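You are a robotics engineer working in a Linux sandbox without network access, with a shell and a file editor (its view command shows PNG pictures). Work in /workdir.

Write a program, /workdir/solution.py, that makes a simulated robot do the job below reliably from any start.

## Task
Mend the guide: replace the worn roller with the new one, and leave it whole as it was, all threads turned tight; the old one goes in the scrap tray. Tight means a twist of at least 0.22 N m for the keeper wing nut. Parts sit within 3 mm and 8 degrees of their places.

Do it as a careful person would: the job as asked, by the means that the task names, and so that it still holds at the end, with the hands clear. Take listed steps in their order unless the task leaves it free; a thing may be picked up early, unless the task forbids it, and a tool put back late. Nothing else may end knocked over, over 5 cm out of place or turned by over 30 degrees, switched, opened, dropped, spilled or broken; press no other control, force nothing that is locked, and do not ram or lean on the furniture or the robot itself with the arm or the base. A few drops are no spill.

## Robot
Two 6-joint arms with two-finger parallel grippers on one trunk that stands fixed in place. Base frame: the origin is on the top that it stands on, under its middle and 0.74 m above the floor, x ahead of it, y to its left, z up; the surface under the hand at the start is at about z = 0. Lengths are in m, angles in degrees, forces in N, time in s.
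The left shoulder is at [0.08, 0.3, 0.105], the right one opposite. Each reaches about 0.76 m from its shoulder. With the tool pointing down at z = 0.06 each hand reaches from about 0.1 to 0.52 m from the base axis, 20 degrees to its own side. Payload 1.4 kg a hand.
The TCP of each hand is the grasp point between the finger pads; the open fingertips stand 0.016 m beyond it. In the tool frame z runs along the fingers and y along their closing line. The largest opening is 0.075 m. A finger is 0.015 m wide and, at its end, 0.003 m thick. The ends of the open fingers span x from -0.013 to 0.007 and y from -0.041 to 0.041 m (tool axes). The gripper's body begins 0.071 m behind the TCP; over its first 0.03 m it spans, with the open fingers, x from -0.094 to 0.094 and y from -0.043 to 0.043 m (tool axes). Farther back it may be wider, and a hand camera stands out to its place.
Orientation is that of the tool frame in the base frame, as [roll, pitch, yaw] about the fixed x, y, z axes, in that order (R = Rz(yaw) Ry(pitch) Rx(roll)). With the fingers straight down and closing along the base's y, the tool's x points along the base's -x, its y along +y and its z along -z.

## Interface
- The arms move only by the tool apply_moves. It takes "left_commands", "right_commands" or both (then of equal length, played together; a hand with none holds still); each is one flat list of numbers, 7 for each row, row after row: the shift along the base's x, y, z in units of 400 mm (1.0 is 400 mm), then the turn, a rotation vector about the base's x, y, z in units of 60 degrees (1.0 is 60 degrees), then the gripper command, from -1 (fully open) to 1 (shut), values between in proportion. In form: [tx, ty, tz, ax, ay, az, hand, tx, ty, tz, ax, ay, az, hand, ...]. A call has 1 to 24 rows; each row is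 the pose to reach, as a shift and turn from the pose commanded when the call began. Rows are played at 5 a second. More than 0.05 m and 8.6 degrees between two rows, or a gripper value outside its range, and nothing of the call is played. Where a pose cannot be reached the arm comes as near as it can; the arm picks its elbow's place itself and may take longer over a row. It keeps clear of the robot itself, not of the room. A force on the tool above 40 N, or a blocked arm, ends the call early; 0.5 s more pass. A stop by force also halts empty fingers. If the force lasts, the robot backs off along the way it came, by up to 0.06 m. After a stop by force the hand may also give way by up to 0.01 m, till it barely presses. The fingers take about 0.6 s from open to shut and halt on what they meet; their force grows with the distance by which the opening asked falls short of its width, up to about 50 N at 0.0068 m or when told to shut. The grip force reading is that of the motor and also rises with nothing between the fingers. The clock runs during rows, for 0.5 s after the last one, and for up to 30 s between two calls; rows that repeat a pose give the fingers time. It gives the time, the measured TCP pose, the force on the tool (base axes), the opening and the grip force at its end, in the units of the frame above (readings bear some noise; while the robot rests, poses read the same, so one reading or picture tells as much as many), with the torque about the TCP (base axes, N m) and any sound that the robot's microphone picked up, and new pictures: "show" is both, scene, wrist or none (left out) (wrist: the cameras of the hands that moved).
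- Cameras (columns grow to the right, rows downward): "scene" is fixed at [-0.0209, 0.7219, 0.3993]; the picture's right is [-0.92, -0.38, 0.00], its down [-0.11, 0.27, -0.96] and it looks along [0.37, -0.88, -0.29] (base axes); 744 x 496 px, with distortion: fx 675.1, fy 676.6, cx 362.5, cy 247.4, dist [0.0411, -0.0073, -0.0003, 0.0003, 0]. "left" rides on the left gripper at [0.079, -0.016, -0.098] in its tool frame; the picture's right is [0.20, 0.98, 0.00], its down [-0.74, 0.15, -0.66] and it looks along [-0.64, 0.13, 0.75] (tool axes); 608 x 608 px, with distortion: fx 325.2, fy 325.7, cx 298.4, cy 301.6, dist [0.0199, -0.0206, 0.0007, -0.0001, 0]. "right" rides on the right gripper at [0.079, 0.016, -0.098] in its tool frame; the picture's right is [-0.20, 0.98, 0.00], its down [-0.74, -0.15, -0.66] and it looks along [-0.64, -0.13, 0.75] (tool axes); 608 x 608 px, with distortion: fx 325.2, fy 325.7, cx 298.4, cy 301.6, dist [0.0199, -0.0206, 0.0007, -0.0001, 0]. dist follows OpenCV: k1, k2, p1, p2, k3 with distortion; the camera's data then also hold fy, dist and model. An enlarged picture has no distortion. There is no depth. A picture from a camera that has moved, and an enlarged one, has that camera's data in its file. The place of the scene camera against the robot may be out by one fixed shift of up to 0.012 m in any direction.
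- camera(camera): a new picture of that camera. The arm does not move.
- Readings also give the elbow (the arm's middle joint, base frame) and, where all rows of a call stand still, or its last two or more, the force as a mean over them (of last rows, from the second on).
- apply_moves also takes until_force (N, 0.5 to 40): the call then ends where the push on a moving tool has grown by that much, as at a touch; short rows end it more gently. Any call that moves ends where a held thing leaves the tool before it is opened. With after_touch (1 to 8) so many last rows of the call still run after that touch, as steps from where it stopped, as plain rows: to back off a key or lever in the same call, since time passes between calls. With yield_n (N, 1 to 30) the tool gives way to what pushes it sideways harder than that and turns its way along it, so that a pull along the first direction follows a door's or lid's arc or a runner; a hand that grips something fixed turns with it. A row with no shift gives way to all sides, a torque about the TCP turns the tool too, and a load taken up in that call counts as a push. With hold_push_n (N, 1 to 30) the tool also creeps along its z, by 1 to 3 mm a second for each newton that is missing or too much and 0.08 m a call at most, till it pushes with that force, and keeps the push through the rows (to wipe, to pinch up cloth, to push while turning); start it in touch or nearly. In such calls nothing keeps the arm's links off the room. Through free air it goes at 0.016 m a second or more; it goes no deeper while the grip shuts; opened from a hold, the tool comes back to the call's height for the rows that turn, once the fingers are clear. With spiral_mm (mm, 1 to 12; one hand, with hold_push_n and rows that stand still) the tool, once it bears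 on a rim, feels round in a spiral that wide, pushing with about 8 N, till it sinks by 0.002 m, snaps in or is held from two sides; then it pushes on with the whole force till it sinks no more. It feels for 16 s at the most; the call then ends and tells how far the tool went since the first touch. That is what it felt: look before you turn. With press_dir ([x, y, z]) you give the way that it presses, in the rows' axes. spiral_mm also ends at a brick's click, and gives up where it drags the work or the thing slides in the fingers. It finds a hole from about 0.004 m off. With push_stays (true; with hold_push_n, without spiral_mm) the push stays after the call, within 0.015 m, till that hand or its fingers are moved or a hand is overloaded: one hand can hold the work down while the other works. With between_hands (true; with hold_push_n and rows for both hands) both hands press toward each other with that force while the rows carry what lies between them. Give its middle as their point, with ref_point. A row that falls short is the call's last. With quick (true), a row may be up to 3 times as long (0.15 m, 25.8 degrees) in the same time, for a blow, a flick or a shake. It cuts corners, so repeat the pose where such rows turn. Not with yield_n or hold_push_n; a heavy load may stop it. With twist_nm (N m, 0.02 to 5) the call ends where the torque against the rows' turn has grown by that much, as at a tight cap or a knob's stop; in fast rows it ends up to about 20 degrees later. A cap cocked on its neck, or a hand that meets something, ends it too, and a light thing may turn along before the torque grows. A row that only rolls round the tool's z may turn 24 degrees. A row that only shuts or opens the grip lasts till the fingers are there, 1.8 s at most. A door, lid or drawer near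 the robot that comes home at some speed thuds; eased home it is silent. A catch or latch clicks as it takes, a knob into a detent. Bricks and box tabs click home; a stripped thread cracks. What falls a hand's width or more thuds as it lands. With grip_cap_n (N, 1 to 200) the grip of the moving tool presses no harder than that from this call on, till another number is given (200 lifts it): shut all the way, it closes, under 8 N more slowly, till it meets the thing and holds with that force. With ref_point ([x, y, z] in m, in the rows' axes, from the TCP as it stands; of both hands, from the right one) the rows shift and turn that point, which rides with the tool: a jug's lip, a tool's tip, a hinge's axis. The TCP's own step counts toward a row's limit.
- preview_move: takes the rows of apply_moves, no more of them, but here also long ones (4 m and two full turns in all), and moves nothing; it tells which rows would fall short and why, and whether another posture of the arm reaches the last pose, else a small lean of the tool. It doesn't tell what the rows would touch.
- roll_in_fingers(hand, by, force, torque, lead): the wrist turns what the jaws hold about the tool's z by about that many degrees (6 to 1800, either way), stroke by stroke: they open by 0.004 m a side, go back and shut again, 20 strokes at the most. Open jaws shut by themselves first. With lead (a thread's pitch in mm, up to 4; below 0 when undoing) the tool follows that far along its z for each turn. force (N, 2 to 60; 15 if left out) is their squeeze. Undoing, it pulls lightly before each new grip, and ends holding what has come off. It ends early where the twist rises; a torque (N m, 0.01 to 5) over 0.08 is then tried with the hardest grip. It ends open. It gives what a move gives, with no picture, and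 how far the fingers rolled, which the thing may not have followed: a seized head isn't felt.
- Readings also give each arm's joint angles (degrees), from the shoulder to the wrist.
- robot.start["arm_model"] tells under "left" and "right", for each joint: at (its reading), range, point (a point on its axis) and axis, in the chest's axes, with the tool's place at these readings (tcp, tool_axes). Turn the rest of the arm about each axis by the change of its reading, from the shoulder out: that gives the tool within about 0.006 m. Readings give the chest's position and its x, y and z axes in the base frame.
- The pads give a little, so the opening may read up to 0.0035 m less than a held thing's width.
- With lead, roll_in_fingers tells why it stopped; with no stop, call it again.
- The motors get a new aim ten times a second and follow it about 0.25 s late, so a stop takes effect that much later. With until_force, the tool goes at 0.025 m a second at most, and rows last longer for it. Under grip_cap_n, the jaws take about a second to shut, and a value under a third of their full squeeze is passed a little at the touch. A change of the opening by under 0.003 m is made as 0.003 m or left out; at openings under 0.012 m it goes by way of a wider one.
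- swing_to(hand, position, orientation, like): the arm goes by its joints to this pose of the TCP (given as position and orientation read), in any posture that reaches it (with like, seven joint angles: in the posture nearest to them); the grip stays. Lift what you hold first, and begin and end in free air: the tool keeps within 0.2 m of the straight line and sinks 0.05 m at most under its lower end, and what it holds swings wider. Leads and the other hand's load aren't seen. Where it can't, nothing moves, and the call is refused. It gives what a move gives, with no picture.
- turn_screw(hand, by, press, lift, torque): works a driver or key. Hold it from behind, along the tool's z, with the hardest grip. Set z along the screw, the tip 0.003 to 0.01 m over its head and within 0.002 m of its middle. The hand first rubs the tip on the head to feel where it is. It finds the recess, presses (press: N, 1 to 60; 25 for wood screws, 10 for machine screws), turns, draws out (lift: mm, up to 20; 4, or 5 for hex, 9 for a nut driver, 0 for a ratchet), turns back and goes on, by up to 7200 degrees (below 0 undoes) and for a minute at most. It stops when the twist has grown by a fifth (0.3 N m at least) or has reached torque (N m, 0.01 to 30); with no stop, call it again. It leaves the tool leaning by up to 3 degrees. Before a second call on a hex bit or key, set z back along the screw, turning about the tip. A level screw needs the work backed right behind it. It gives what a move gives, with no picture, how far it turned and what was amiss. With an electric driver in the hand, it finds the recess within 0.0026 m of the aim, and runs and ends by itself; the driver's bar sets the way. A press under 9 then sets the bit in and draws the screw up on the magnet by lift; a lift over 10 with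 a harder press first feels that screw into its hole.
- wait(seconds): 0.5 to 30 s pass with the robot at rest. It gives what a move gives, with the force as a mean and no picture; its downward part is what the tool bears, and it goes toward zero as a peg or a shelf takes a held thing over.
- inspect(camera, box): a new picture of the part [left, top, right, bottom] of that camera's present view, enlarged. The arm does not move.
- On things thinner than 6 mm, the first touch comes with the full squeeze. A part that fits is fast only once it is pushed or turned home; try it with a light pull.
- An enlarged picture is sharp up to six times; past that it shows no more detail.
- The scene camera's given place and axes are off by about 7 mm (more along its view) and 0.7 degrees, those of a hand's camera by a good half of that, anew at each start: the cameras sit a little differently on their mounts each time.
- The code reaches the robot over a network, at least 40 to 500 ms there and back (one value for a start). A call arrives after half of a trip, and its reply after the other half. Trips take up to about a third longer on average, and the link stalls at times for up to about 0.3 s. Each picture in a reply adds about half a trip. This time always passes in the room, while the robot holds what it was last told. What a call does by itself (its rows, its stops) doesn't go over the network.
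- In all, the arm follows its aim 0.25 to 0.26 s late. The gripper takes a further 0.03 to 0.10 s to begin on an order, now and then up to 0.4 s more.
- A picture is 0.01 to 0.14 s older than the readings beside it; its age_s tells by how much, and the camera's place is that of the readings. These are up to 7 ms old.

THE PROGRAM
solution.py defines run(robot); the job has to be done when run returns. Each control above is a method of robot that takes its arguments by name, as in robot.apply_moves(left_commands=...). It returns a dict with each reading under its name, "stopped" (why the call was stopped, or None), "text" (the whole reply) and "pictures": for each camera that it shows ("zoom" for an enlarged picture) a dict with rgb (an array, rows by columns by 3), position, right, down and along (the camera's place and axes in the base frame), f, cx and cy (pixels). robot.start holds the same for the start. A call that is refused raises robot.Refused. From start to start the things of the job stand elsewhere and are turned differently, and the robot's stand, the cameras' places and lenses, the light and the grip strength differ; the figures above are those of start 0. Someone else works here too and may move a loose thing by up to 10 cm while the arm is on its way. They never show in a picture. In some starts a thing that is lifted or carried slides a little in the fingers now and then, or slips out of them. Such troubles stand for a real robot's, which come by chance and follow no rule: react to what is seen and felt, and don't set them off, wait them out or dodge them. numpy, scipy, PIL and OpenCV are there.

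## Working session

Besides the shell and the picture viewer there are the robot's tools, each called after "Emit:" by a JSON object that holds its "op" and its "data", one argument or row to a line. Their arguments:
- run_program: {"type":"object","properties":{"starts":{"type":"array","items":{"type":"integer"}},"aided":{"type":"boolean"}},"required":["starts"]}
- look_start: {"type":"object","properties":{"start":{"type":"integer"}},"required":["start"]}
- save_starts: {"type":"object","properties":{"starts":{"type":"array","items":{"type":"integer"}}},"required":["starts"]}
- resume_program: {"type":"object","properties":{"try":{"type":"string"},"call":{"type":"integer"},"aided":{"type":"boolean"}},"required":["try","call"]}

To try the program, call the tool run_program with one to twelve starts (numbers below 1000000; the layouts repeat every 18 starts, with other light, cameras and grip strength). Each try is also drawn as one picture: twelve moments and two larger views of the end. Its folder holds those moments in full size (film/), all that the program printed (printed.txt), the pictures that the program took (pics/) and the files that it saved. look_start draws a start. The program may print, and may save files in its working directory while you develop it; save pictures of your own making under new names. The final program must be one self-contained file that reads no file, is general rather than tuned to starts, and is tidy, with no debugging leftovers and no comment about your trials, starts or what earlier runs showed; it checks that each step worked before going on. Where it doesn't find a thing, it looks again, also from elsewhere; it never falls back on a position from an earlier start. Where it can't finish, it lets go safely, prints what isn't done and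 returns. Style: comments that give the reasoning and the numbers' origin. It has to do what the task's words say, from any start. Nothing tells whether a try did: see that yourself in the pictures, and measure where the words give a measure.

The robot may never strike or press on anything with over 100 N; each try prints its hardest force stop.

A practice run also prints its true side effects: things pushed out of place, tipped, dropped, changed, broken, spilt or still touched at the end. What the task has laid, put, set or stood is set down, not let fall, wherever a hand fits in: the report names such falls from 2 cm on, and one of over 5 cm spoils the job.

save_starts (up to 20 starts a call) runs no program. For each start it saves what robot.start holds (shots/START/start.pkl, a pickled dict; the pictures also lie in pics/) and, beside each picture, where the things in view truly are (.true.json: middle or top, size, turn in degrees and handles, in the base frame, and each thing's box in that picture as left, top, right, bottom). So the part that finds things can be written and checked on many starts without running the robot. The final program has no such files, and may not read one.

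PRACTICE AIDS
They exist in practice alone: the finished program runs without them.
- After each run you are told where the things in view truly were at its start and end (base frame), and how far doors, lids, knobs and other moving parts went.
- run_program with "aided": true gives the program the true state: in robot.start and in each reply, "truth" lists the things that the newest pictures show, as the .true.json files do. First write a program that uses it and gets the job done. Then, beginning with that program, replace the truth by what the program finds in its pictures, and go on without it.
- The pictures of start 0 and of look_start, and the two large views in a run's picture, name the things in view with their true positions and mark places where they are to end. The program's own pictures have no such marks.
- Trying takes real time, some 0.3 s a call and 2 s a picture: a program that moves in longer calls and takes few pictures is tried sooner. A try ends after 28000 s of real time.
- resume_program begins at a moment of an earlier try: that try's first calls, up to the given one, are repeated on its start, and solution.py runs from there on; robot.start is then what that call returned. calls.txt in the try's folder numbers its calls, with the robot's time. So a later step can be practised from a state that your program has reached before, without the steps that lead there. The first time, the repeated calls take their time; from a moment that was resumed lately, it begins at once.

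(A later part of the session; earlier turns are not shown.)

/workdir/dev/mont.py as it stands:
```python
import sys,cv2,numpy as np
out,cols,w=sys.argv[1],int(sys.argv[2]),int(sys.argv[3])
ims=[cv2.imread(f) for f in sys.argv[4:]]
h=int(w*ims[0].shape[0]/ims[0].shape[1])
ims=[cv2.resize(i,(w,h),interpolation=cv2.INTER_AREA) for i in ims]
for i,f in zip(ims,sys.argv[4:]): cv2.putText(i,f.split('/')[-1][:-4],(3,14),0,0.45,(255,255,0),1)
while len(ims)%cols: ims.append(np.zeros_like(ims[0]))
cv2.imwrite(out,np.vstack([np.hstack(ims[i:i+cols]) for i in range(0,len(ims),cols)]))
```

View /workdir/runs/018_start31/film.png

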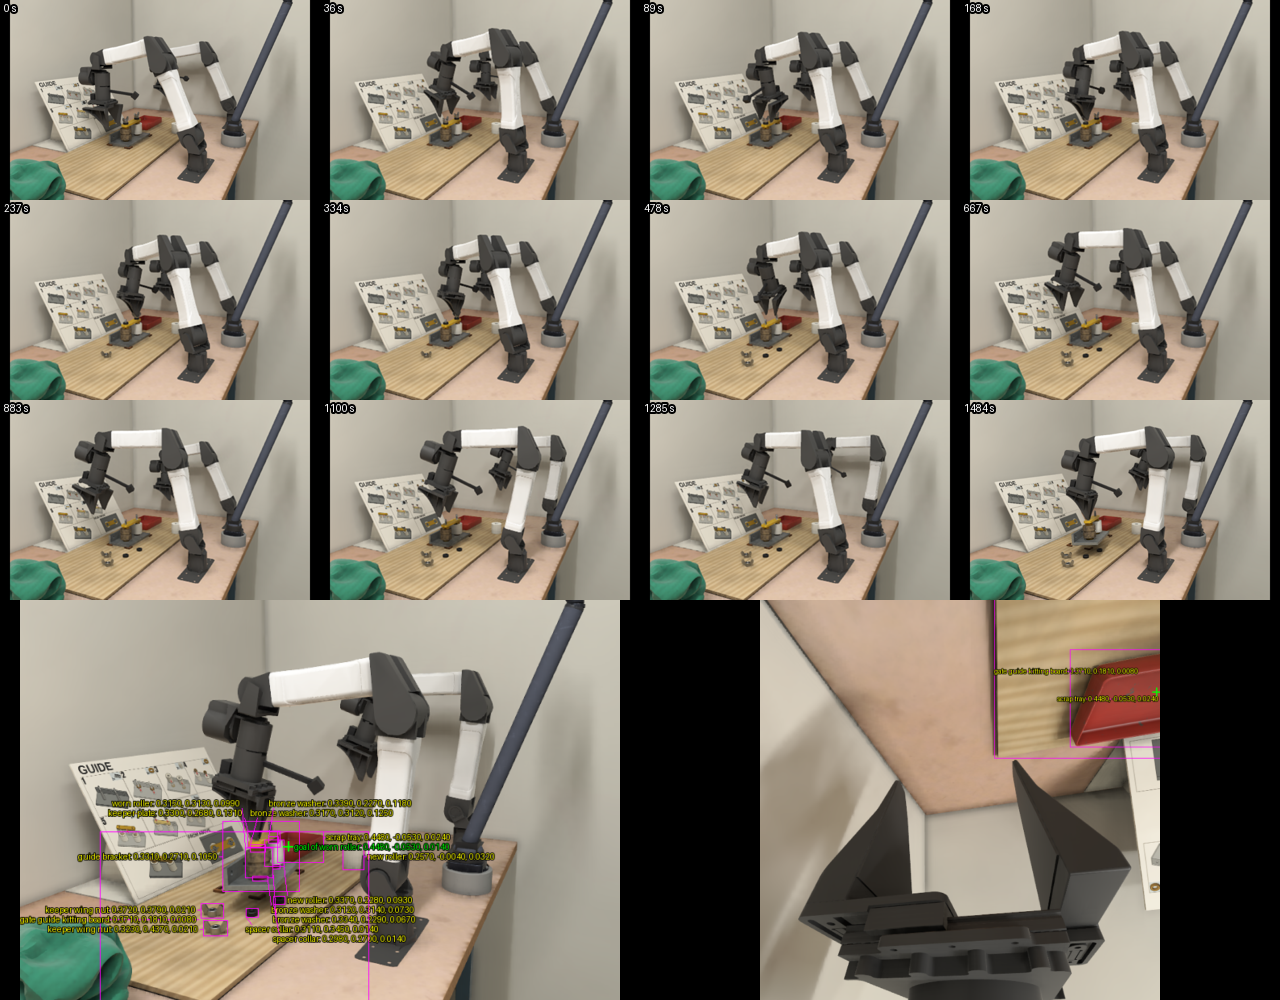

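```bash
cd /workdir; grep -v "so far" runs/018_start31/log.txt | awk '/=== 5 /,/SEARCH #229/' | cut -c1-220 | head -90
```

```text
=== 5 take off the keeper plate #198 t472 real 1222
TAKE #198 t472 left keeper plate
  PICK #198 t472 left keeper plate
    settle tip [0.2 0.4 123.1] miss [0.2 0.4 -1.9 | 0.3 0.5 -0.1] #200 t 480 F [0.9, -0.2, 1.3] M [0.01, 0.02, -0.04] gap 41.6 gf 0 sag [ 0.1 -0.  -0.1 -0.1  0.2  0.2]
    fit guide #202 0.68 v0.4 moved [0.2 -0.3 -0.1 | -0.3 -0.1 -0.0]
    fit plate #202 0.74 v0.9 moved [0.0 0.7 0.5 | 0.2 -0.2 0.1] (0.0 0.7 84.5 yaw -89.9 tilt 0.2) true mid [0.0 0.0 88.0] yaw -90 tilt 0 err [0.0 0.7 0.5]
    slide tip [0.0 0.2 89.8] miss [0.0 -0.5 2.3 | -0.1 -0.1 -0.1] #203 t 485 F [0.2, 0.6, 0.5] M [-0.03, -0.01, -0.02] gap 41.6 gf 0
    pick tip [-0.2 1.4 87.5] miss [-0.2 0.7 0.1 | 0.1 0.1 -0.1] #204 t 488 F [-0.7, 0.2, -0.5] M [0.0, -0.02, 0.0] gap 41.6 gf 0
    pick rows 0 yaw -90.1 lag [0.2 0.3 0.1 | 0.1 0.0 -0.1] #205 t 489 F [-0.1, -0.5, -0.9] M [0.0, -0.03, 0.01] gap 27.2 gf 60 
    LIFT #205 t489 left keeper plate
   ! call 206 stopped in row 7 (left hand): the held thing left the tool; the commanded pose is now the measured one ['stopped in row 7 (left hand): the held thing left the tool; the commanded pose is now the measured on
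PRINT Noticed that the keeper plate slipped out of the fingers.
RECOVER #206 t491
  recover rows 1 yaw -90.1 lag [-1.7 -0.2 -0.5 | 0.2 0.4 -0.1] #207 t 492 F [1.2, 0.5, 0.8] M [-0.01, 0.06, 0.02] gap 14.0 gf 0 
  slide tip [0.2 0.8 135.3] miss [-0.2 -0.0 0.6 | 0.2 -0.2 0.2] #208 t 495 F [-0.5, -0.1, 0.3] M [0.01, -0.01, -0.03] gap 14.0 gf 0
SEARCH #208 t495 keeper plate
  SPOT #208 t495 left keeper plate [2.2 0.6]
    settle tip [-91.6 35.8 164.6] miss [-0.0 0.3 -0.4 | 0.1 -0.0 0.1] #209 t 501 F [-1.1, 0.1, 0.0] M [-0.01, -0.01, 0.0] gap 74.5 gf 0 sag [ 0.1 -0.1  0.  -0.2  0.1  0.2]
    fit guide #210 0.57 v1.0 moved [-0.2 0.4 -0.1 | 0.2 0.1 0.1]
    fit plate #210 0.51 v0.9 moved [19.1 -5.2 1.4 | 2.3 3.9 8.1] (116.9 128.3 11.4 yaw 86.8 tilt 4.6) true mid [0.0 1.0 88.0] yaw -90 tilt 0 err [117.2 127.2 -72.6]
    fit plate #210 0.52 v1.0 moved [11.3 -5.9 2.4 | -0.4 14.2 0.7] (134.0 140.1 12.4 yaw 79.8 tilt 14.2) true mid [0.0 1.0 88.0] yaw -90 tilt 0 err [135.0 139.1 -71.7]
    fit plate #210 0.47 v1.0 moved [19.7 -0.8 0.6 | -3.0 4.7 -7.7] (142.4 120.4 10.6 yaw 71.2 tilt 5.6) true mid [0.0 1.0 88.0] yaw -90 tilt 0 err [142.8 119.5 -73.4]
    fit plate #210 0.55 v1.0 moved [-1.2 -7.6 1.8 | -0.7 14.7 1.1] (133.9 126.0 11.8 yaw 80.3 tilt 14.7) true mid [0.0 1.0 88.0] yaw -90 tilt 0 err [134.9 125.1 -72.4]
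    fit plate #210 0.59 v1.0 moved [-2.4 3.3 -0.7 | -2.9 9.3 7.7] (93.8 174.5 35.3 yaw -5.9 tilt 33.9) true mid [0.0 1.0 88.0] yaw -90 tilt 0 err [96.0 173.6 -49.4]
    fit plate #210 0.39 v0.8 moved [-13.8 10.2 -0.5 | 8.0 13.1 -3.5] (57.5 231.1 35.5 yaw -11.5 tilt 39.6) true mid [0.0 1.0 88.0] yaw -90 tilt 0 err [59.9 229.2 -49.4]
    fit plate #210 0.78 v1.3 moved [-2.1 0.5 0.7 | -17.2 12.2 0.1] (106.8 -39.0 36.7 yaw -43.2 tilt 32.5) true mid [0.0 1.0 88.0] yaw -90 tilt 0 err [108.9 -39.9 -47.9]
    fit plate #210 0.52 v1.0 moved [-37.6 0.2 -1.4 | -1.9 17.2 1.1] (33.7 196.2 34.5 yaw -13.9 tilt 41.7) true mid [0.0 1.0 88.0] yaw -90 tilt 0 err [36.3 195.0 -50.5]
    fit plate #210 0.45 v1.0 moved [16.4 -7.7 1.1 | -0.8 -9.9 8.6] (49.2 176.2 57.1 yaw -2.2 tilt 38.0) true mid [0.0 1.0 88.0] yaw -90 tilt 0 err [51.7 175.1 -27.7]
    fit plate #210 0.51 v1.0 moved [32.7 -25.4 2.3 | -7.8 -6.1 1.4] (15.7 133.6 58.2 yaw -15.8 tilt 40.9) true mid [0.0 1.0 88.0] yaw -90 tilt 0 err [18.4 132.5 -26.7]
    fit plate #210 0.50 v1.0 moved [-15.1 17.4 -1.3 | 1.6 0.1 -0.5] (-44.5 -148.0 54.6 yaw 12.5 tilt 47.7) true mid [0.0 1.0 88.0] yaw -90 tilt 0 err [-41.5 -148.5 -30.7]
    fit plate #210 0.51 v1.0 moved [21.2 -10.4 1.3 | -10.0 -6.0 -1.6] (16.6 123.8 57.3 yaw -20.5 tilt 40.5) true mid [0.0 1.0 88.0] yaw -90 tilt 0 err [19.2 122.6 -27.7]
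    fit plate #210 0.45 v1.0 moved [37.4 6.5 1.2 | 0.6 2.7 -7.9] (37.4 6.5 91.2 yaw -86.7 tilt 2.7) true mid [0.0 1.0 88.0] yaw -90 tilt 0 err [37.5 5.4 7.2]
    fit plate #211 0.62 v1.0 moved [-5.9 -0.9 -5.4 | -5.5 1.2 -12.0] (100.9 -40.0 31.3 yaw -57.0 tilt 33.9) true mid [0.0 1.0 88.0] yaw -90 tilt 0 err [103.1 -41.0 -53.4]
  -> True
  CONFIRM #211 t501 left keeper plate
    settle tip [7.9 -4.0 163.3] miss [0.5 0.4 -1.7 | 0.2 0.1 0.3] #212 t 510 F [-0.6, 0.5, -0.3] M [-0.01, 0.0, 0.03] gap 74.5 gf 0 sag [ 0.1 -0.1 -0.  -0.1  0.1  0.2]
    fit guide #213 0.45 v0.9 moved [-0.4 0.3 0.6 | -0.0 -0.5 -0.1]
    fit plate #214 0.34 v1.0 moved [7.3 -0.8 5.0 | 1.9 11.8 2.8] (108.1 -40.7 36.3 yaw -58.3 tilt 45.7) true mid [0.0 1.0 88.0] yaw -90 tilt 0 err [111.0 -41.7 -48.9]
    settle tip [7.3 -5.1 163.8] miss [-0.2 -0.7 -1.2 | -0.0 0.2 -0.2] #215 t 516 F [0.0, -1.2, 0.2] M [0.01, 0.01, 0.0] gap 74.5 gf 0 sag [ 0.1 -0.2 -0.1 -0.1  0.1  0.1]
    fit guide #216 0.48 v0.9 moved [0.0 0.2 0.5 | 0.1 -0.5 0.1]
    fit plate #217 0.59 v1.0 moved [12.7 -1.0 7.5 | -5.4 9.9 -6.9] (113.5 -40.9 38.7 yaw -68.1 tilt 43.8) true mid [0.0 1.0 88.0] yaw -90 tilt 0 err [116.3 -42.0 -46.4]
  -> True
play_steps rows 1 yaw 7.5 lag [-0.2 -1.0 -1.2 | -0.0 0.2 -0.2] #218 t 518 F [1.0, 0.0, 0.1] M [-0.01, -0.04, -0.01] gap 74.5 gf 0 
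=== 6 take off the washer #218 t518 real 1297
TAKE #218 t518 left washer
  PICK #218 t518 left washer
    settle tip [-0.4 44.0 124.0] miss [-0.4 0.0 -1.0 | 0.1 0.0 0.1] #219 t 523 F [0.8, 0.5, -0.6] M [0.03, 0.02, 0.01] gap 41.5 gf 0 sag [ 0.1 -0.2 -0.1 -0.1  0.1  0.1]
    fit guide #221 0.47 v0.3 moved [0.9 0.0 -0.5 | 0.1 -0.0 -0.3]
    fit washer #221 0.25 v0.9 moved [-0.5 0.1 0.2 | 0.1 0.7 0.0] (-0.5 44.1 74.2 yaw -13.8 tilt 0.7) true mid [0.0 44.0 78.0] yaw -90 tilt 0 err [-0.5 0.1 0.2]
  SEARCH #221 t523 washer
    SPOT #221 t523 left washer [0.0 44.0]
      settle tip [-96.8 67.7 164.4] miss [0.3 0.0 -0.6 | 0.1 -0.1 0.1] #222 t 529 F [0.1, -0.1, -0.2] M [-0.02, -0.03, 0.04] gap 74.5 gf 0 sag [ 0.1 -0.2 -0.1 -0.   0.1  0.1]
      fit guide #223 0.60 v0.9 moved [0.4 0.2 -1.0 | 0.3 0.3 0.2]
      fit washer #223 0.53 v0.9 moved [1.5 2.0 -6.5 | 10.5 17.7 -0.2] (-78.5 162.0 12.1 yaw 1.5 tilt 20.5) true mid [0.0 44.0 26.0] yaw -90 tilt 0 err [-77.3 117.3 -10.2]
      fit washer #223 0.42 v1.0 moved [2.9 0.0 -5.1 | 5.3 14.0 -0.1] (-93.1 88.0 13.3 yaw 0.6 tilt 15.0) true mid [0.0 44.0 26.0] yaw -90 tilt 0 err [-92.2 43.6 -8.8]
      fit washer #223 0.53 v0.7 moved [4.3 -4.4 4.7 | -0.2 19.8 0.1] (144.3 11.6 14.7 yaw 0.0 tilt 19.8) true mid [0.0 44.0 26.0] yaw -90 tilt 0 err [145.7 -32.4 -7.6]
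      fit washer #223 0.58 v0.8 moved [11.4 0.1 7.9 | -3.3 12.4 0.0] (131.4 -135.9 17.9 yaw -0.3 tilt 12.8) true mid [0.0 -44.0 26.0] yaw -90 tilt 0 err [132.2 -91.7 -4.2]
      fit washer #223 0.56 v1.0 moved [2.1 1.2 -2.0 | 4.6 0.0 1.2] (-37.9 97.2 21.9 yaw -178.8 tilt 94.6) true mid [0.0 44.0 26.0] yaw -90 tilt 0 err [-37.9 49.2 -4.4]
      fit washer #223 0.88 v0.2 moved [1.5 6.9 -0.0 | -1.7 0.0 -3.5] (113.5 30.9 23.9 yaw 176.5 tilt 88.3) true mid [0.0 44.0 26.0] yaw -90 tilt 0 err [113.3 -17.1 -2.0]
      fit washer #223 0.86 v0.2 moved [1.4 6.9 -0.1 | -1.4 0.4 1.4] (4.2 19.1 35.8 yaw -14.9 tilt 91.4) true mid [0.0 44.0 26.0] yaw -90 tilt 0 err [5.3 -21.0 9.7]
      fit washer #223 0.41 v0.2 moved [-0.9 -4.7 -0.0 | 3.5 0.0 -1.6] (103.1 35.3 23.9 yaw 178.4 tilt 93.5) true mid [0.0 44.0 26.0] yaw -90 tilt 0 err [103.0 -12.7 -2.4]
      fit washer #223 0.83 v1.3 moved [4.0 0.4 3.1 | -5.8 15.0 5.8] (134.7 9.0 17.6 yaw -107.6 tilt 33.5) true mid [0.0 44.0 26.0] yaw -90 tilt 0 err [136.9 -35.1 -5.1]
      fit washer #223 0.82 v1.4 moved [7.4 -1.8 8.2 | 3.1 11.1 -2.4] (130.0 -138.0 22.6 yaw -84.6 tilt 30.9) true mid [0.0 -44.0 26.0] yaw -90 tilt 0 err [132.1 -94.1 0.0]
      fit washer #223 0.84 v1.4 moved [-0.2 -0.2 0.3 | 1.6 13.7 -1.7] (138.4 43.6 14.7 yaw -83.9 tilt 33.5) true mid [0.0 44.0 26.0] yaw -90 tilt 0 err [140.6 -0.4 -8.0]
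      fit washer #223 0.49 v1.0 moved [-0.3 -0.3 -7.3 | -5.6 17.6 9.1] (-80.3 161.1 15.7 yaw -171.5 tilt 23.6) true mid [0.0 44.0 26.0] yaw -90 tilt 0 err [-79.0 116.2 -6.7]
      fit washer #223 0.51 v0.9 moved [7.2 -1.8 5.9 | -0.9 22.1 -0.1] (7.2 42.2 97.9 yaw -0.3 tilt 22.2) true mid [0.0 44.0 78.0] yaw -90 tilt 0 err [8.7 -1.7 23.6]
      fit washer #224 0.80 v1.0 moved [-3.2 2.2 1.8 | 0.6 0.2 -0.2] (135.2 45.8 16.5 yaw -84.1 tilt 33.7) true mid [0.0 44.0 26.0] yaw -90 tilt 0 err [137.4 1.8 -6.1]
    -> True
    CONFIRM #224 t529 left washer
      settle tip [35.9 62.4 164.6] miss [-0.7 -0.1 -0.4 | 0.2 0.2 0.1] #225 t 539 F [2.8, 0.3, 1.7] M [0.01, 0.02, 0.02] gap 74.5 gf 0 sag [ 0.1 -0.2 -0.2  0.   0.   0.1]
      fit guide #226 0.51 v0.9 moved [0.2 -0.0 0.5 | 0.1 -0.3 -0.0]
      fit washer #227 0.57 v1.0 moved [0.8 2.3 4.1 | 0.0 13.9 -0.0] (136.0 48.2 20.6 yaw -85.3 tilt 47.6) true mid [0.0 44.0 26.0] yaw -90 tilt 0 err [138.9 4.2 -2.7]
    -> True
  PICK #227 t539 left washer
    settle tip [138.7 46.1 48.0] miss [-0.2 -2.0 0.3 | 0.1 0.1 -0.0] #228 t 546 F [0.5, 0.0, 0.2] M [0.02, 0.04, -0.01] gap 41.5 gf 0 sag [ 0.  -0.2 -0.2 -0.  -0.   0. ]
    fit washer #229 0.39 v1.0 moved [-0.1 2.3 0.5 | 0.0 -0.9 -0.0] (135.8 50.5 21.1 yaw -85.2 tilt 46.7) true mid [0.0 44.0 26.0] yaw -90 tilt 0 err [138.8 6.5 -2.2]
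  SEARCH #229 t546 washer
```

```bash
cd /workdir; ls runs/018_start31/o210* runs/018_start31/o211* runs/018_start31/o217* runs/018_start31/o223* | head -40; python3 dev/mont.py /tmp/m.png 3 500 $(ls runs/018_start31/o210_guide*) $(ls runs/018_start31/o210_plate* | sed -n '7p;13p') runs/018_start31/o211* runs/018_start31/o217* runs/018_start31/o224*
```

```text
runs/018_start31/o210_guide_86.jpg
runs/018_start31/o210_plate_87.jpg
runs/018_start31/o210_plate_88.jpg
runs/018_start31/o210_plate_89.jpg
runs/018_start31/o210_plate_90.jpg
runs/018_start31/o210_plate_91.jpg
runs/018_start31/o210_plate_92.jpg
runs/018_start31/o210_plate_93.jpg
runs/018_start31/o210_plate_94.jpg
runs/018_start31/o210_plate_95.jpg
runs/018_start31/o210_plate_96.jpg
runs/018_start31/o210_plate_97.jpg
runs/018_start31/o210_plate_98.jpg
runs/018_start31/o210_plate_99.jpg
runs/018_start31/o211_plate_100.jpg
runs/018_start31/o217_plate_104.jpg
runs/018_start31/o223_guide_107.jpg
runs/018_start31/o223_washer_108.jpg
runs/018_start31/o223_washer_109.jpg
runs/018_start31/o223_washer_110.jpg
runs/018_start31/o223_washer_111.jpg
runs/018_start31/o223_washer_112.jpg
runs/018_start31/o223_washer_113.jpg
runs/018_start31/o223_washer_114.jpg
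runs/018_start31/o223_washer_115.jpg
runs/018_start31/o223_washer_116.jpg
runs/018_start31/o223_washer_117.jpg
runs/018_start31/o223_washer_118.jpg
runs/018_start31/o223_washer_119.jpg
runs/018_start31/o223_washer_120.jpg
```

View /tmp/m.png

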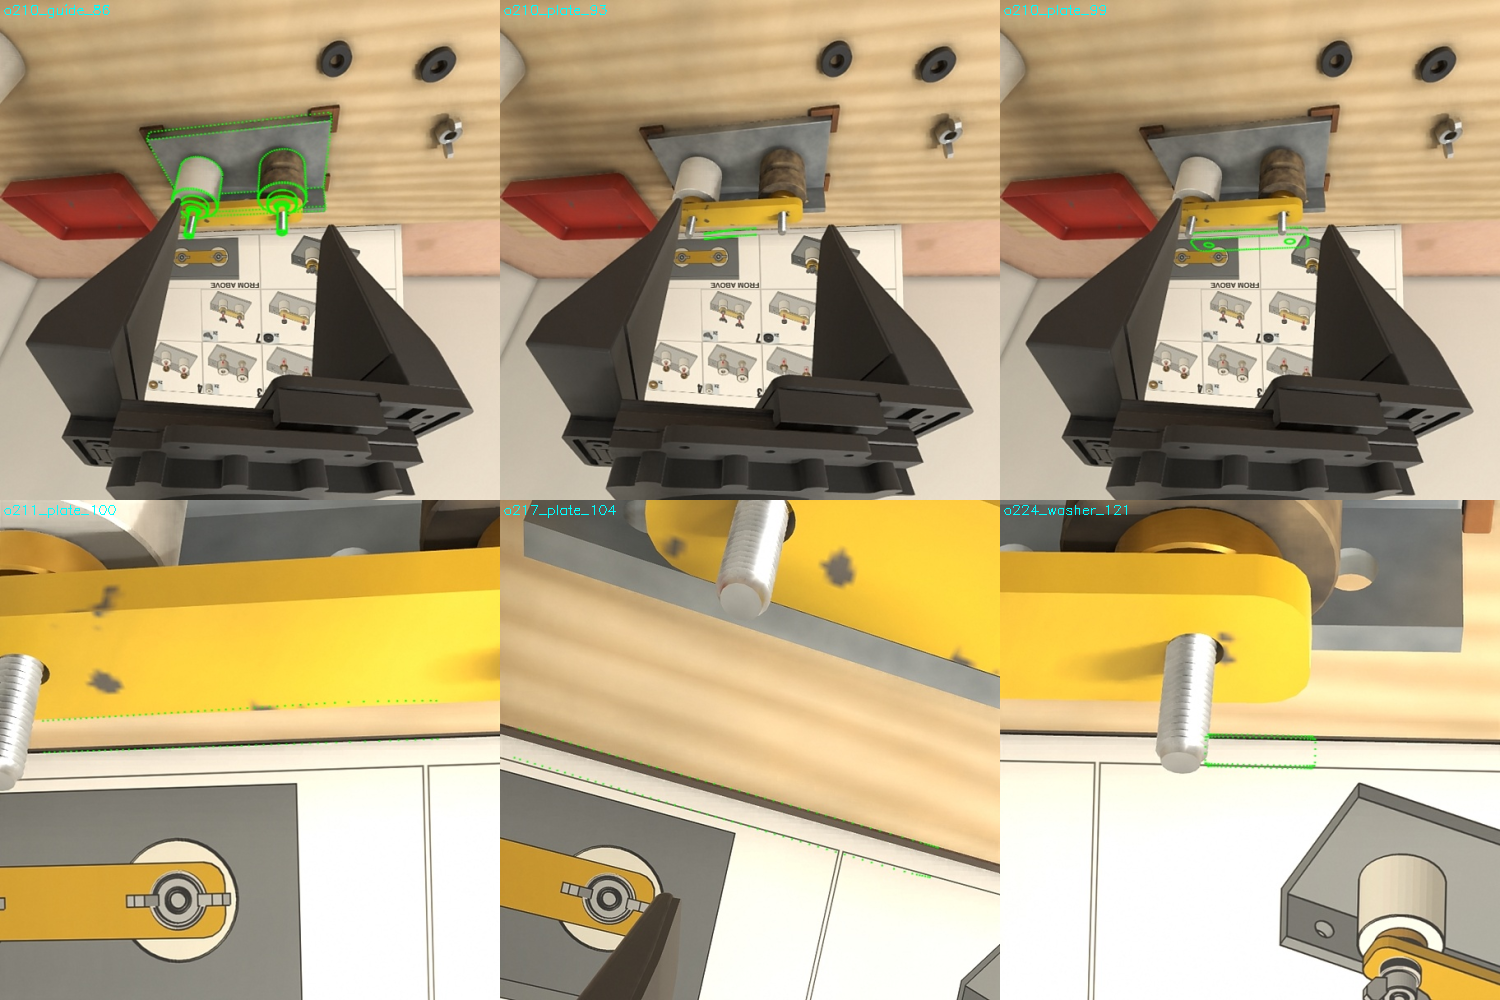

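```bash
cd /workdir; grep -v "so far" runs/018_start31/log.txt | awk '/=== 7 /,0' | grep -v "fit \(tray\|roller\).* v" | cut -c1-200 | tail -62 | head -50
```

```text
    settle tip [0.7 44.5 124.1] miss [-0.5 -0.1 -0.9 | -0.0 0.1 -0.1] #580 t 1369 F [0.5, -0.1, 0.7] M [0.03, -0.02, 0.01] gap 68.1 gf 0 sag [-0.  -0.1 -0.1 -0.1 -0.1 -0.1]
    fit guide #582 0.46 v0.2 moved [0.8 0.7 -0.2 | -0.0 0.1 0.0]
    slide tip [-0.4 42.7 91.1] miss [-1.1 -1.3 36.9 | -1.9 -3.0 -0.4] #583 t 1374 F [-7.8, 4.5, 19.4] M [-0.58, 0.25, -0.26] gap 67.9 gf 0
    pick tip [-0.2 42.6 91.2] miss [-1.0 -1.5 37.0 | -2.1 -2.8 -0.5] #584 t 1378 F [-5.4, 4.1, 19.4] M [-0.48, 0.28, -0.22] gap 67.9 gf 0
    pick tip [-0.1 42.6 91.1] miss [-0.8 -1.5 36.9 | -2.0 -3.0 -0.5] #585 t 1381 F [-7.9, 3.4, 18.6] M [-0.58, 0.21, -0.29] gap 67.9 gf 0
    pick rows 0 yaw -13.6 lag [3.8 -1.4 39.3 | -1.4 -4.3 -0.1] #586 t 1382 F [-8.3, 0.8, 18.3] M [0.3, 0.01, 0.0] gap 7.2 gf 60 
PRINT Noticed that the fingers missed the worn roller.
RECOVER #586 t1382
  recover rows 1 yaw -14.1 lag [-0.8 -4.5 1.5 | -1.0 -0.0 -0.5] #587 t 1384 F [-1.1, -0.6, 1.8] M [0.01, 0.01, -0.03] gap 21.0 gf 0 
  slide tip [5.7 38.0 132.8] miss [0.8 0.5 -2.3 | 0.2 0.1 -0.0] #588 t 1386 F [0.9, 0.5, 0.0] M [-0.01, -0.01, -0.03] gap 21.2 gf 0
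TAKE #588 t1386 right worn roller
  PICK #588 t1386 left worn roller
    settle tip [1.3 44.3 125.3] miss [0.5 0.2 0.3 | -0.1 -0.0 -0.1] #589 t 1391 F [-0.6, 0.1, -0.2] M [0.0, -0.02, 0.01] gap 68.0 gf 0 sag [-0.  -0.1 -0.2 -0.1 -0.1 -0.1]
    fit guide #591 0.48 v0.2 moved [0.0 -1.0 0.2 | -0.0 0.2 -0.2]
    slide tip [-1.3 44.4 89.6] miss [-1.9 0.5 35.3 | -1.6 -2.9 -0.4] #592 t 1396 F [-8.9, 5.6, 19.2] M [-0.59, 0.2, -0.29] gap 67.8 gf 0
    pick tip [-1.2 44.3 90.9] miss [-1.9 0.4 36.6 | -1.6 -2.6 -0.5] #593 t 1399 F [-8.3, 4.5, 18.9] M [-0.56, 0.22, -0.25] gap 67.9 gf 0
    pick tip [-1.2 44.2 91.0] miss [-1.9 0.2 36.7 | -1.6 -2.8 -0.4] #594 t 1403 F [-6.8, 3.8, 19.8] M [-0.56, 0.26, -0.26] gap 67.8 gf 0
    pick rows 0 yaw -13.7 lag [0.4 -0.6 38.2 | -1.1 -3.7 -0.1] #595 t 1404 F [-8.2, 3.0, 19.3] M [0.04, -0.13, -0.04] gap 7.2 gf 60 
PRINT Noticed that the fingers missed the worn roller.
RECOVER #595 t1404
  recover rows 1 yaw -14.1 lag [-0.8 -4.2 2.5 | -0.9 -0.2 -0.4] #596 t 1405 F [-1.5, -1.5, 3.4] M [0.05, 0.03, 0.01] gap 21.0 gf 0 
  slide tip [1.8 38.3 132.9] miss [0.6 -0.3 -2.2 | 0.2 0.1 -0.0] #597 t 1408 F [1.0, 0.4, -0.4] M [0.02, 0.02, -0.02] gap 21.2 gf 0
TAKE #597 t1408 right worn roller
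  PICK #597 t1408 left worn roller
    settle tip [0.3 44.5 125.4] miss [-0.3 0.5 0.4 | -0.1 -0.0 -0.0] #598 t 1412 F [-0.4, -0.2, -0.1] M [0.05, 0.0, 0.0] gap 67.7 gf 0 sag [-0.  -0.1 -0.1 -0.1 -0.1 -0. ]
    fit guide #600 0.46 v0.2 moved [0.4 0.7 -0.3 | 0.0 0.1 0.1]
    slide tip [-0.7 42.2 91.0] miss [-1.4 -1.9 36.8 | -2.0 -3.0 -0.4] #601 t 1418 F [-7.7, 4.8, 18.7] M [-0.54, 0.21, -0.3] gap 67.7 gf 0
    pick tip [-0.6 42.3 90.9] miss [-1.3 -1.8 36.7 | -2.1 -2.8 -0.6] #602 t 1421 F [-7.6, 4.5, 19.5] M [-0.6, 0.24, -0.27] gap 67.7 gf 0
    pick tip [-0.5 42.2 90.9] miss [-1.2 -1.9 36.7 | -2.1 -2.8 -0.6] #603 t 1424 F [-7.8, 4.9, 19.6] M [-0.61, 0.22, -0.23] gap 67.7 gf 0
    pick rows 0 yaw -13.6 lag [2.9 -1.6 39.4 | -1.1 -4.2 -0.1] #604 t 1425 F [-6.5, 1.7, 19.2] M [0.11, 0.14, -0.08] gap 7.2 gf 60 
PRINT Noticed that the fingers missed the worn roller.
RECOVER #604 t1425
  recover rows 1 yaw -14.0 lag [-0.8 -4.9 1.5 | -1.1 -0.0 -0.4] #605 t 1427 F [-2.0, -0.3, 1.6] M [-0.05, 0.02, -0.02] gap 21.1 gf 0 
  slide tip [6.5 36.9 135.5] miss [2.6 -0.1 0.4 | 0.1 -0.3 0.1] #606 t 1430 F [0.2, 0.5, 0.7] M [0.02, -0.05, -0.01] gap 21.1 gf 0
TAKE #606 t1430 right worn roller
  PICK #606 t1430 left worn roller
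    settle tip [0.8 44.1 124.9] miss [0.0 -0.0 -0.1 | 0.0 0.0 0.1] #607 t 1434 F [0.5, -0.4, -0.3] M [0.0, 0.02, 0.0] gap 67.7 gf 0 sag [-0.  -0.1 -0.1 -0.1 -0.1 -0. ]
    fit guide #609 0.46 v0.2 moved [0.5 -0.4 -0.1 | -0.0 0.0 -0.1]
    slide tip [-1.3 43.0 90.7] miss [-2.0 -1.0 36.5 | -1.7 -2.9 -0.4] #610 t 1439 F [-7.8, 5.4, 18.7] M [-0.56, 0.24, -0.28] gap 67.5 gf 0
    pick tip [-1.1 42.9 90.9] miss [-1.9 -1.0 36.8 | -2.0 -2.8 -0.5] #611 t 1443 F [-7.2, 5.1, 18.7] M [-0.53, 0.21, -0.24] gap 67.5 gf 0
    pick tip [-1.1 42.9 90.9] miss [-1.9 -1.0 36.8 | -1.9 -2.8 -0.5] #612 t 1446 F [-6.9, 4.0, 19.1] M [-0.53, 0.19, -0.26] gap 67.5 gf 0
    pick rows 0 yaw -13.5 lag [0.8 -0.8 39.1 | -1.2 -3.8 -0.0] #613 t 1447 F [-7.9, 1.0, 19.3] M [0.32, -0.07, -0.01] gap 7.2 gf 60 
PRINT Noticed that the fingers missed the worn roller.
RECOVER #613 t1447
  recover rows 1 yaw -14.0 lag [-1.1 -4.7 1.7 | -1.0 -0.0 -0.5] #614 t 1448 F [-2.5, -0.9, 2.5] M [0.02, -0.07, 0.0] gap 21.0 gf 0 
  slide tip [2.6 38.3 132.7] miss [1.2 0.5 -2.4 | 0.2 0.0 0.2] #615 t 1451 F [-0.8, 0.2, -0.7] M [-0.01, -0.03, -0.03] gap 21.2 gf 0
TAKE #615 t1451 right worn roller
  PICK #615 t1451 left worn roller
    settle tip [0.8 43.7 125.4] miss [0.1 -0.3 0.4 | 0.0 -0.0 -0.1] #616 t 1456 F [-0.7, -0.1, 0.0] M [0.0, -0.02, -0.02] gap 68.1 gf 0 sag [-0.  -0.1 -0.1 -0.1 -0.1 -0. ]
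    fit guide #618 0.48 v0.2 moved [0.1 -1.2 -0.1 | 0.0 0.1 -0.2]
```

```bash
cd /workdir; grep -v "so far" runs/018_start18/log.txt | awk '/=== 2 /,/#190/' | cut -c1-200 | tail -62
```

```text
fit nut #143 0.80 v1.0 moved [0.0 0.1 0.1 | -0.1 -0.1 11.6] (0.0 -43.9 105.6 yaw 54.1 tilt 0.1) true mid [0.0 -44.0 116.0] yaw 54 tilt 0 err [0.0 0.1 0.6]
settle tip [-0.8 -43.4 109.2] miss [-0.8 0.6 -0.9 | 0.1 0.1 -0.1] #144 t 352 F [0.4, 1.0, -0.1] M [0.01, -0.01, -0.01] gap 62.5 gf 0 sag [-0.2 -0.3  0.5 -0.6 -0.  -0.3]
turn rows 9 yaw 42.5 lag [-0.9 0.4 -0.7 | -0.1 -0.7 -5.0] #145 t 355 F [-1.9, 2.9, -0.7] M [0.03, 0.09, -0.05] gap 17.8 gf 14 
settle tip [0.9 -43.9 111.8] miss [0.9 0.1 1.1 | -0.2 -0.2 -0.1] #146 t 360 F [0.0, 0.4, 0.2] M [-0.01, -0.03, 0.01] gap 62.4 gf 0 sag [-0.2 -0.3  0.4 -0.6 -0.1 -0.3]
fit guide #148 0.78 v0.1 moved [0.4 0.3 -0.1 | -0.0 0.0 0.0]
fit nut #148 0.78 v1.0 moved [0.1 0.1 -0.1 | -0.1 -0.1 2.1] (0.1 -43.9 106.1 yaw 44.5 tilt 0.2) true mid [0.0 -44.0 117.0] yaw -136 tilt 0 err [0.1 0.2 0.1]
turn rows 9 yaw 42.2 lag [-1.0 0.1 1.5 | -0.6 -0.9 -5.3] #149 t 365 F [-2.3, 2.1, -0.2] M [0.06, 0.03, -0.03] gap 18.0 gf 14 
settle tip [-1.0 -42.6 112.7] miss [-1.0 1.4 1.5 | -0.1 -0.0 0.0] #150 t 370 F [-1.3, -0.3, -0.9] M [0.01, 0.0, -0.01] gap 62.2 gf 0 sag [-0.2 -0.2  0.4 -0.6 -0.1 -0.3]
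fit guide #152 0.79 v0.1 moved [-0.6 -0.6 0.0 | -0.0 0.1 -0.1]
fit nut #152 0.79 v1.0 moved [-0.0 0.1 0.1 | -0.1 -0.1 2.4] (-0.0 -43.9 106.8 yaw 44.7 tilt 0.1) true mid [0.0 -44.0 118.0] yaw 45 tilt 0 err [-0.0 0.1 -0.2]
settle tip [-0.9 -44.9 110.5] miss [-0.9 -0.9 -0.8 | 0.0 -0.0 -0.0] #153 t 375 F [0.0, 0.6, 0.2] M [0.01, 0.01, 0.02] gap 62.2 gf 0 sag [-0.2 -0.2  0.4 -0.6 -0.  -0.3]
turn rows 9 yaw 42.5 lag [0.2 1.4 -0.7 | -0.1 -0.7 -5.0] #154 t 378 F [-1.0, 2.4, 0.4] M [0.04, 0.01, -0.06] gap 17.8 gf 15 
COMES_OFF #154 t378 wing nut (0.2 -43.7 126.3 yaw 44.6 tilt 168.0)
  comes_off tip [0.5 -42.9 111.4] miss [0.5 1.1 -6.9 | 0.3 0.0 -0.2] #155 t 380 F [0.7, -0.5, 0.6] M [0.02, 0.0, 0.0] gap 17.8 gf 14
  comes_off tip [0.4 -43.2 111.0] miss [0.4 0.8 -0.3 | 0.0 -0.3 -0.2] #156 t 382 F [-0.9, 0.5, -2.1] M [0.06, 0.01, 0.0] gap 17.8 gf 15
-> False
settle tip [-0.9 -43.0 111.5] miss [-0.9 1.0 -0.4 | -0.0 -0.1 -0.0] #157 t 388 F [0.2, -0.6, 0.0] M [0.01, 0.0, 0.0] gap 62.2 gf 0 sag [-0.2 -0.2  0.3 -0.6 -0.1 -0.3]
fit guide #159 0.78 v0.1 moved [0.9 0.7 0.1 | 0.0 -0.0 0.1]
fit nut #159 0.79 v1.0 moved [0.3 0.2 0.0 | -0.1 -0.1 3.1] (0.3 -43.8 107.4 yaw 45.6 tilt 0.1) true mid [0.0 -44.0 118.0] yaw -134 tilt 0 err [0.2 0.3 0.4]
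turn rows 9 yaw 42.6 lag [-1.1 0.0 2.0 | -0.5 -0.7 -5.0] #160 t 392 F [-2.4, 2.3, -2.3] M [-0.03, 0.03, 0.03] gap 17.8 gf 15 
COMES_OFF #160 t392 wing nut (-0.9 -41.8 127.2 yaw 43.6 tilt 168.0)
   ! call 161 stopped in row 7 (left hand): the held thing left the tool; the commanded pose is now the measured one ['stopped in row 7 (left hand): the held thing left the tool; the commanded pose is
  comes_off tip [-1.4 -45.7 121.6] miss [-1.4 -1.7 0.7 | -0.5 -0.6 -0.3] #161 t 394 F [-1.9, 2.0, -0.9] M [-0.01, 0.01, -0.01] gap 15.1 gf 0
  comes_off tip [-0.5 -43.8 120.6] miss [-0.5 0.2 8.6 | -0.8 -0.3 -0.3] #162 t 395 F [0.6, 0.7, 5.1] M [-0.02, -0.03, 0.05] gap 15.0 gf 0
-> False
settle tip [0.7 -42.7 111.9] miss [0.7 1.3 -0.3 | -0.2 -0.3 -0.0] #163 t 401 F [-1.4, 1.3, -1.2] M [0.0, -0.04, 0.03] gap 61.6 gf 0 sag [-0.2 -0.1  0.2 -0.5 -0.1 -0.3]
fit guide #165 0.78 v0.1 moved [-0.2 0.0 -0.3 | -0.0 -0.1 -0.0]
fit nut #165 0.80 v1.0 moved [0.1 0.2 -0.1 | -0.1 -0.1 11.1] (0.1 -43.8 107.6 yaw 53.7 tilt 0.1) true mid [0.0 -44.0 118.0] yaw 54 tilt 0 err [0.1 0.2 0.6]
   ! call 166 stopped in row 10 (left hand): the held thing left the tool; the commanded pose is now the measured one ['stopped in row 10 (left hand): the held thing left the tool; the commanded pose 
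turn rows 9 yaw 17.6 lag [0.0 0.0 0.0 | 0.0 0.0 0.0] #166 t 405 F [1.3, 1.8, -0.2] M [-0.04, 0.01, -0.03] gap 15.1 gf 0 
COMES_OFF #166 t405 wing nut (1.4 -41.0 128.1 yaw 43.7 tilt 168.1)
  comes_off tip [17.4 -47.8 117.5] miss [1.6 1.0 -2.8 | -0.3 -0.4 -0.1] #167 t 408 F [-0.2, -1.4, -0.4] M [0.02, -0.01, -0.03] gap 15.1 gf 0
  comes_off tip [18.3 -49.0 113.6] miss [2.5 -0.2 0.3 | -0.6 -0.8 -0.1] #168 t 409 F [-1.0, 1.1, -1.6] M [0.03, 0.01, -0.01] gap 15.1 gf 0
-> False
settle tip [2.0 -43.6 109.4] miss [2.0 0.4 -2.6 | -0.0 -0.1 0.1] #169 t 414 F [1.0, -1.5, 0.6] M [0.03, 0.02, 0.01] gap 61.5 gf 0 sag [-0.2  0.   0.  -0.4 -0.1 -0.3]
settle tip [2.4 -44.1 109.0] miss [2.4 -0.1 -3.0 | 0.0 -0.0 -0.1] #170 t 418 F [-0.4, -0.7, 0.2] M [0.01, -0.01, 0.04] gap 61.5 gf 0 sag [-0.1  0.  -0.1 -0.2 -0.1 -0.2]
settle tip [1.1 -44.4 112.2] miss [1.1 -0.4 0.2 | -0.3 -0.3 0.1] #171 t 421 F [-0.4, 0.8, 0.0] M [0.03, 0.01, 0.01] gap 61.5 gf 0 sag [-0.1 -0.1 -0.1 -0.2 -0.1 -0.2]
fit guide #173 0.77 v0.1 moved [-0.4 -0.5 0.2 | 0.0 -0.1 0.4]
fit nut #173 0.82 v1.0 moved [0.3 0.0 -0.0 | -0.1 -0.0 0.9] (0.3 -44.0 107.6 yaw 54.6 tilt 0.1) true mid [-0.8 -43.9 118.0] yaw 55 tilt 0 err [1.0 -0.0 0.6]
   ! call 174 stopped in row 9 (left hand): the held thing left the tool; the commanded pose is now the measured one ['stopped in row 9 (left hand): the held thing left the tool; the commanded pose is
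turn rows 9 yaw 17.7 lag [0.0 0.0 0.0 | 0.0 0.0 0.0] #174 t 425 F [1.8, 0.6, 0.4] M [0.0, 0.0, -0.07] gap 15.8 gf 0 
COMES_OFF #174 t425 wing nut (1.4 -42.1 127.8 yaw 53.4 tilt 167.9)
  comes_off tip [17.1 -48.3 118.9] miss [1.3 0.3 -0.8 | -0.0 -0.2 0.1] #175 t 427 F [1.7, -0.1, 0.3] M [-0.01, -0.01, 0.04] gap 15.8 gf 0
  comes_off tip [17.8 -48.8 113.6] miss [2.0 -0.1 0.8 | -0.7 -0.8 -0.3] #176 t 429 F [1.0, 1.2, -0.9] M [-0.02, 0.0, -0.05] gap 15.8 gf 0
-> False
settle tip [23.3 -68.5 118.4] miss [23.3 -24.5 6.2 | -5.5 -5.2 0.3] #177 t 433 F [1.9, -2.5, -0.3] M [-0.06, -0.04, -0.02] gap 61.5 gf 0 sag [-0.1 -0.  -0.1 -0.1 -0.1 -0.2]
settle tip [23.6 -67.2 118.3] miss [23.6 -23.2 6.1 | -5.4 -5.2 0.4] #178 t 436 F [2.5, -4.0, 0.0] M [-0.03, -0.04, -0.07] gap 61.3 gf 0 sag [-0.1 -0.   0.3  2.   0.1 -0.5]
settle tip [22.8 -67.8 118.4] miss [22.8 -23.8 6.2 | -5.7 -5.3 -0.0] #179 t 439 F [4.3, -4.4, 0.0] M [-0.02, -0.06, -0.05] gap 61.3 gf 0 sag [-0.1  0.1  0.7  2.   0.3 -0.8]
settle tip [23.1 -67.4 118.1] miss [23.1 -23.4 5.9 | -5.2 -5.4 0.0] #180 t 442 F [3.8, -3.7, 3.0] M [0.03, -0.03, -0.08] gap 61.3 gf 0 sag [-0.1  0.3  0.7  2.   0.6 -0.9]
fit guide #182 0.71 v0.1 moved [-2.7 2.8 0.3 | 0.3 -0.6 0.3]
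fit nut #182 0.84 v0.9 moved [0.1 -0.3 -0.0 | 0.4 0.8 36.8] (0.1 -44.3 107.7 yaw 54.5 tilt 0.9) true mid [-0.8 -43.9 118.0] yaw 55 tilt 0 err [1.0 -0.4 0.7]
settle tip [-5.9 -32.5 102.1] miss [-5.9 11.5 -10.1 | 3.1 2.0 -0.7] #183 t 448 F [0.6, 0.4, 0.4] M [0.0, -0.01, -0.01] gap 61.9 gf 0 sag [-0.2  0.5  1.   2.   0.7 -1. ]
settle tip [-3.2 -39.9 109.0] miss [-3.2 4.1 -3.1 | 1.2 0.9 -0.3] #184 t 452 F [2.0, -1.3, 1.4] M [0.0, -0.01, -0.02] gap 61.9 gf 0 sag [-0.1 -0.   0.2  1.   0.2 -0.5]
settle tip [-1.6 -42.1 111.4] miss [-1.6 1.9 -0.8 | 0.6 0.2 -0.3] #185 t 455 F [1.7, -0.9, 0.0] M [0.03, -0.01, -0.01] gap 61.9 gf 0 sag [-0.1 -0.2 -0.   0.4  0.1 -0.3]
settle tip [-0.9 -42.7 110.3] miss [-0.9 1.3 -1.9 | 0.5 0.3 -0.4] #186 t 458 F [0.7, -0.9, -0.1] M [0.0, 0.04, 0.05] gap 61.9 gf 0 sag [-0.1 -0.2 -0.1  0.4  0.  -0.2]
   ! call 187 stopped in row 9 (left hand): the held thing left the tool; the commanded pose is now the measured one ['stopped in row 9 (left hand): the held thing left the tool; the commanded pose is
turn rows 9 yaw 14.6 lag [0.0 0.0 0.0 | 0.0 0.0 0.0] #187 t 461 F [0.1, -1.1, 0.0] M [0.03, -0.02, 0.04] gap 15.1 gf 0 
COMES_OFF #187 t461 wing nut (0.1 -41.5 126.1 yaw 54.2 tilt 168.2)
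  comes_off tip [18.5 -51.2 118.6] miss [-2.4 0.9 -0.4 | 0.4 0.3 -1.8] #188 t 464 F [0.3, -0.7, -0.1] M [-0.01, -0.01, 0.01] gap 15.1 gf 0
  comes_off tip [19.9 -52.0 114.7] miss [-1.0 0.1 2.7 | -0.0 -0.3 -1.8] #189 t 465 F [0.3, 0.0, -1.1] M [0.0, -0.01, 0.0] gap 15.1 gf 0
-> False
settle tip [-3.5 -41.7 111.2] miss [-3.5 2.3 -1.0 | 0.4 -0.4 -1.6] #190 t 470 F [0.0, -0.1, -0.2] M [-0.01, 0.01, 0.0] gap 62.5 gf 0 sag [-0.1 -0.2 -0.1  0.3  0.  -0.2]
```

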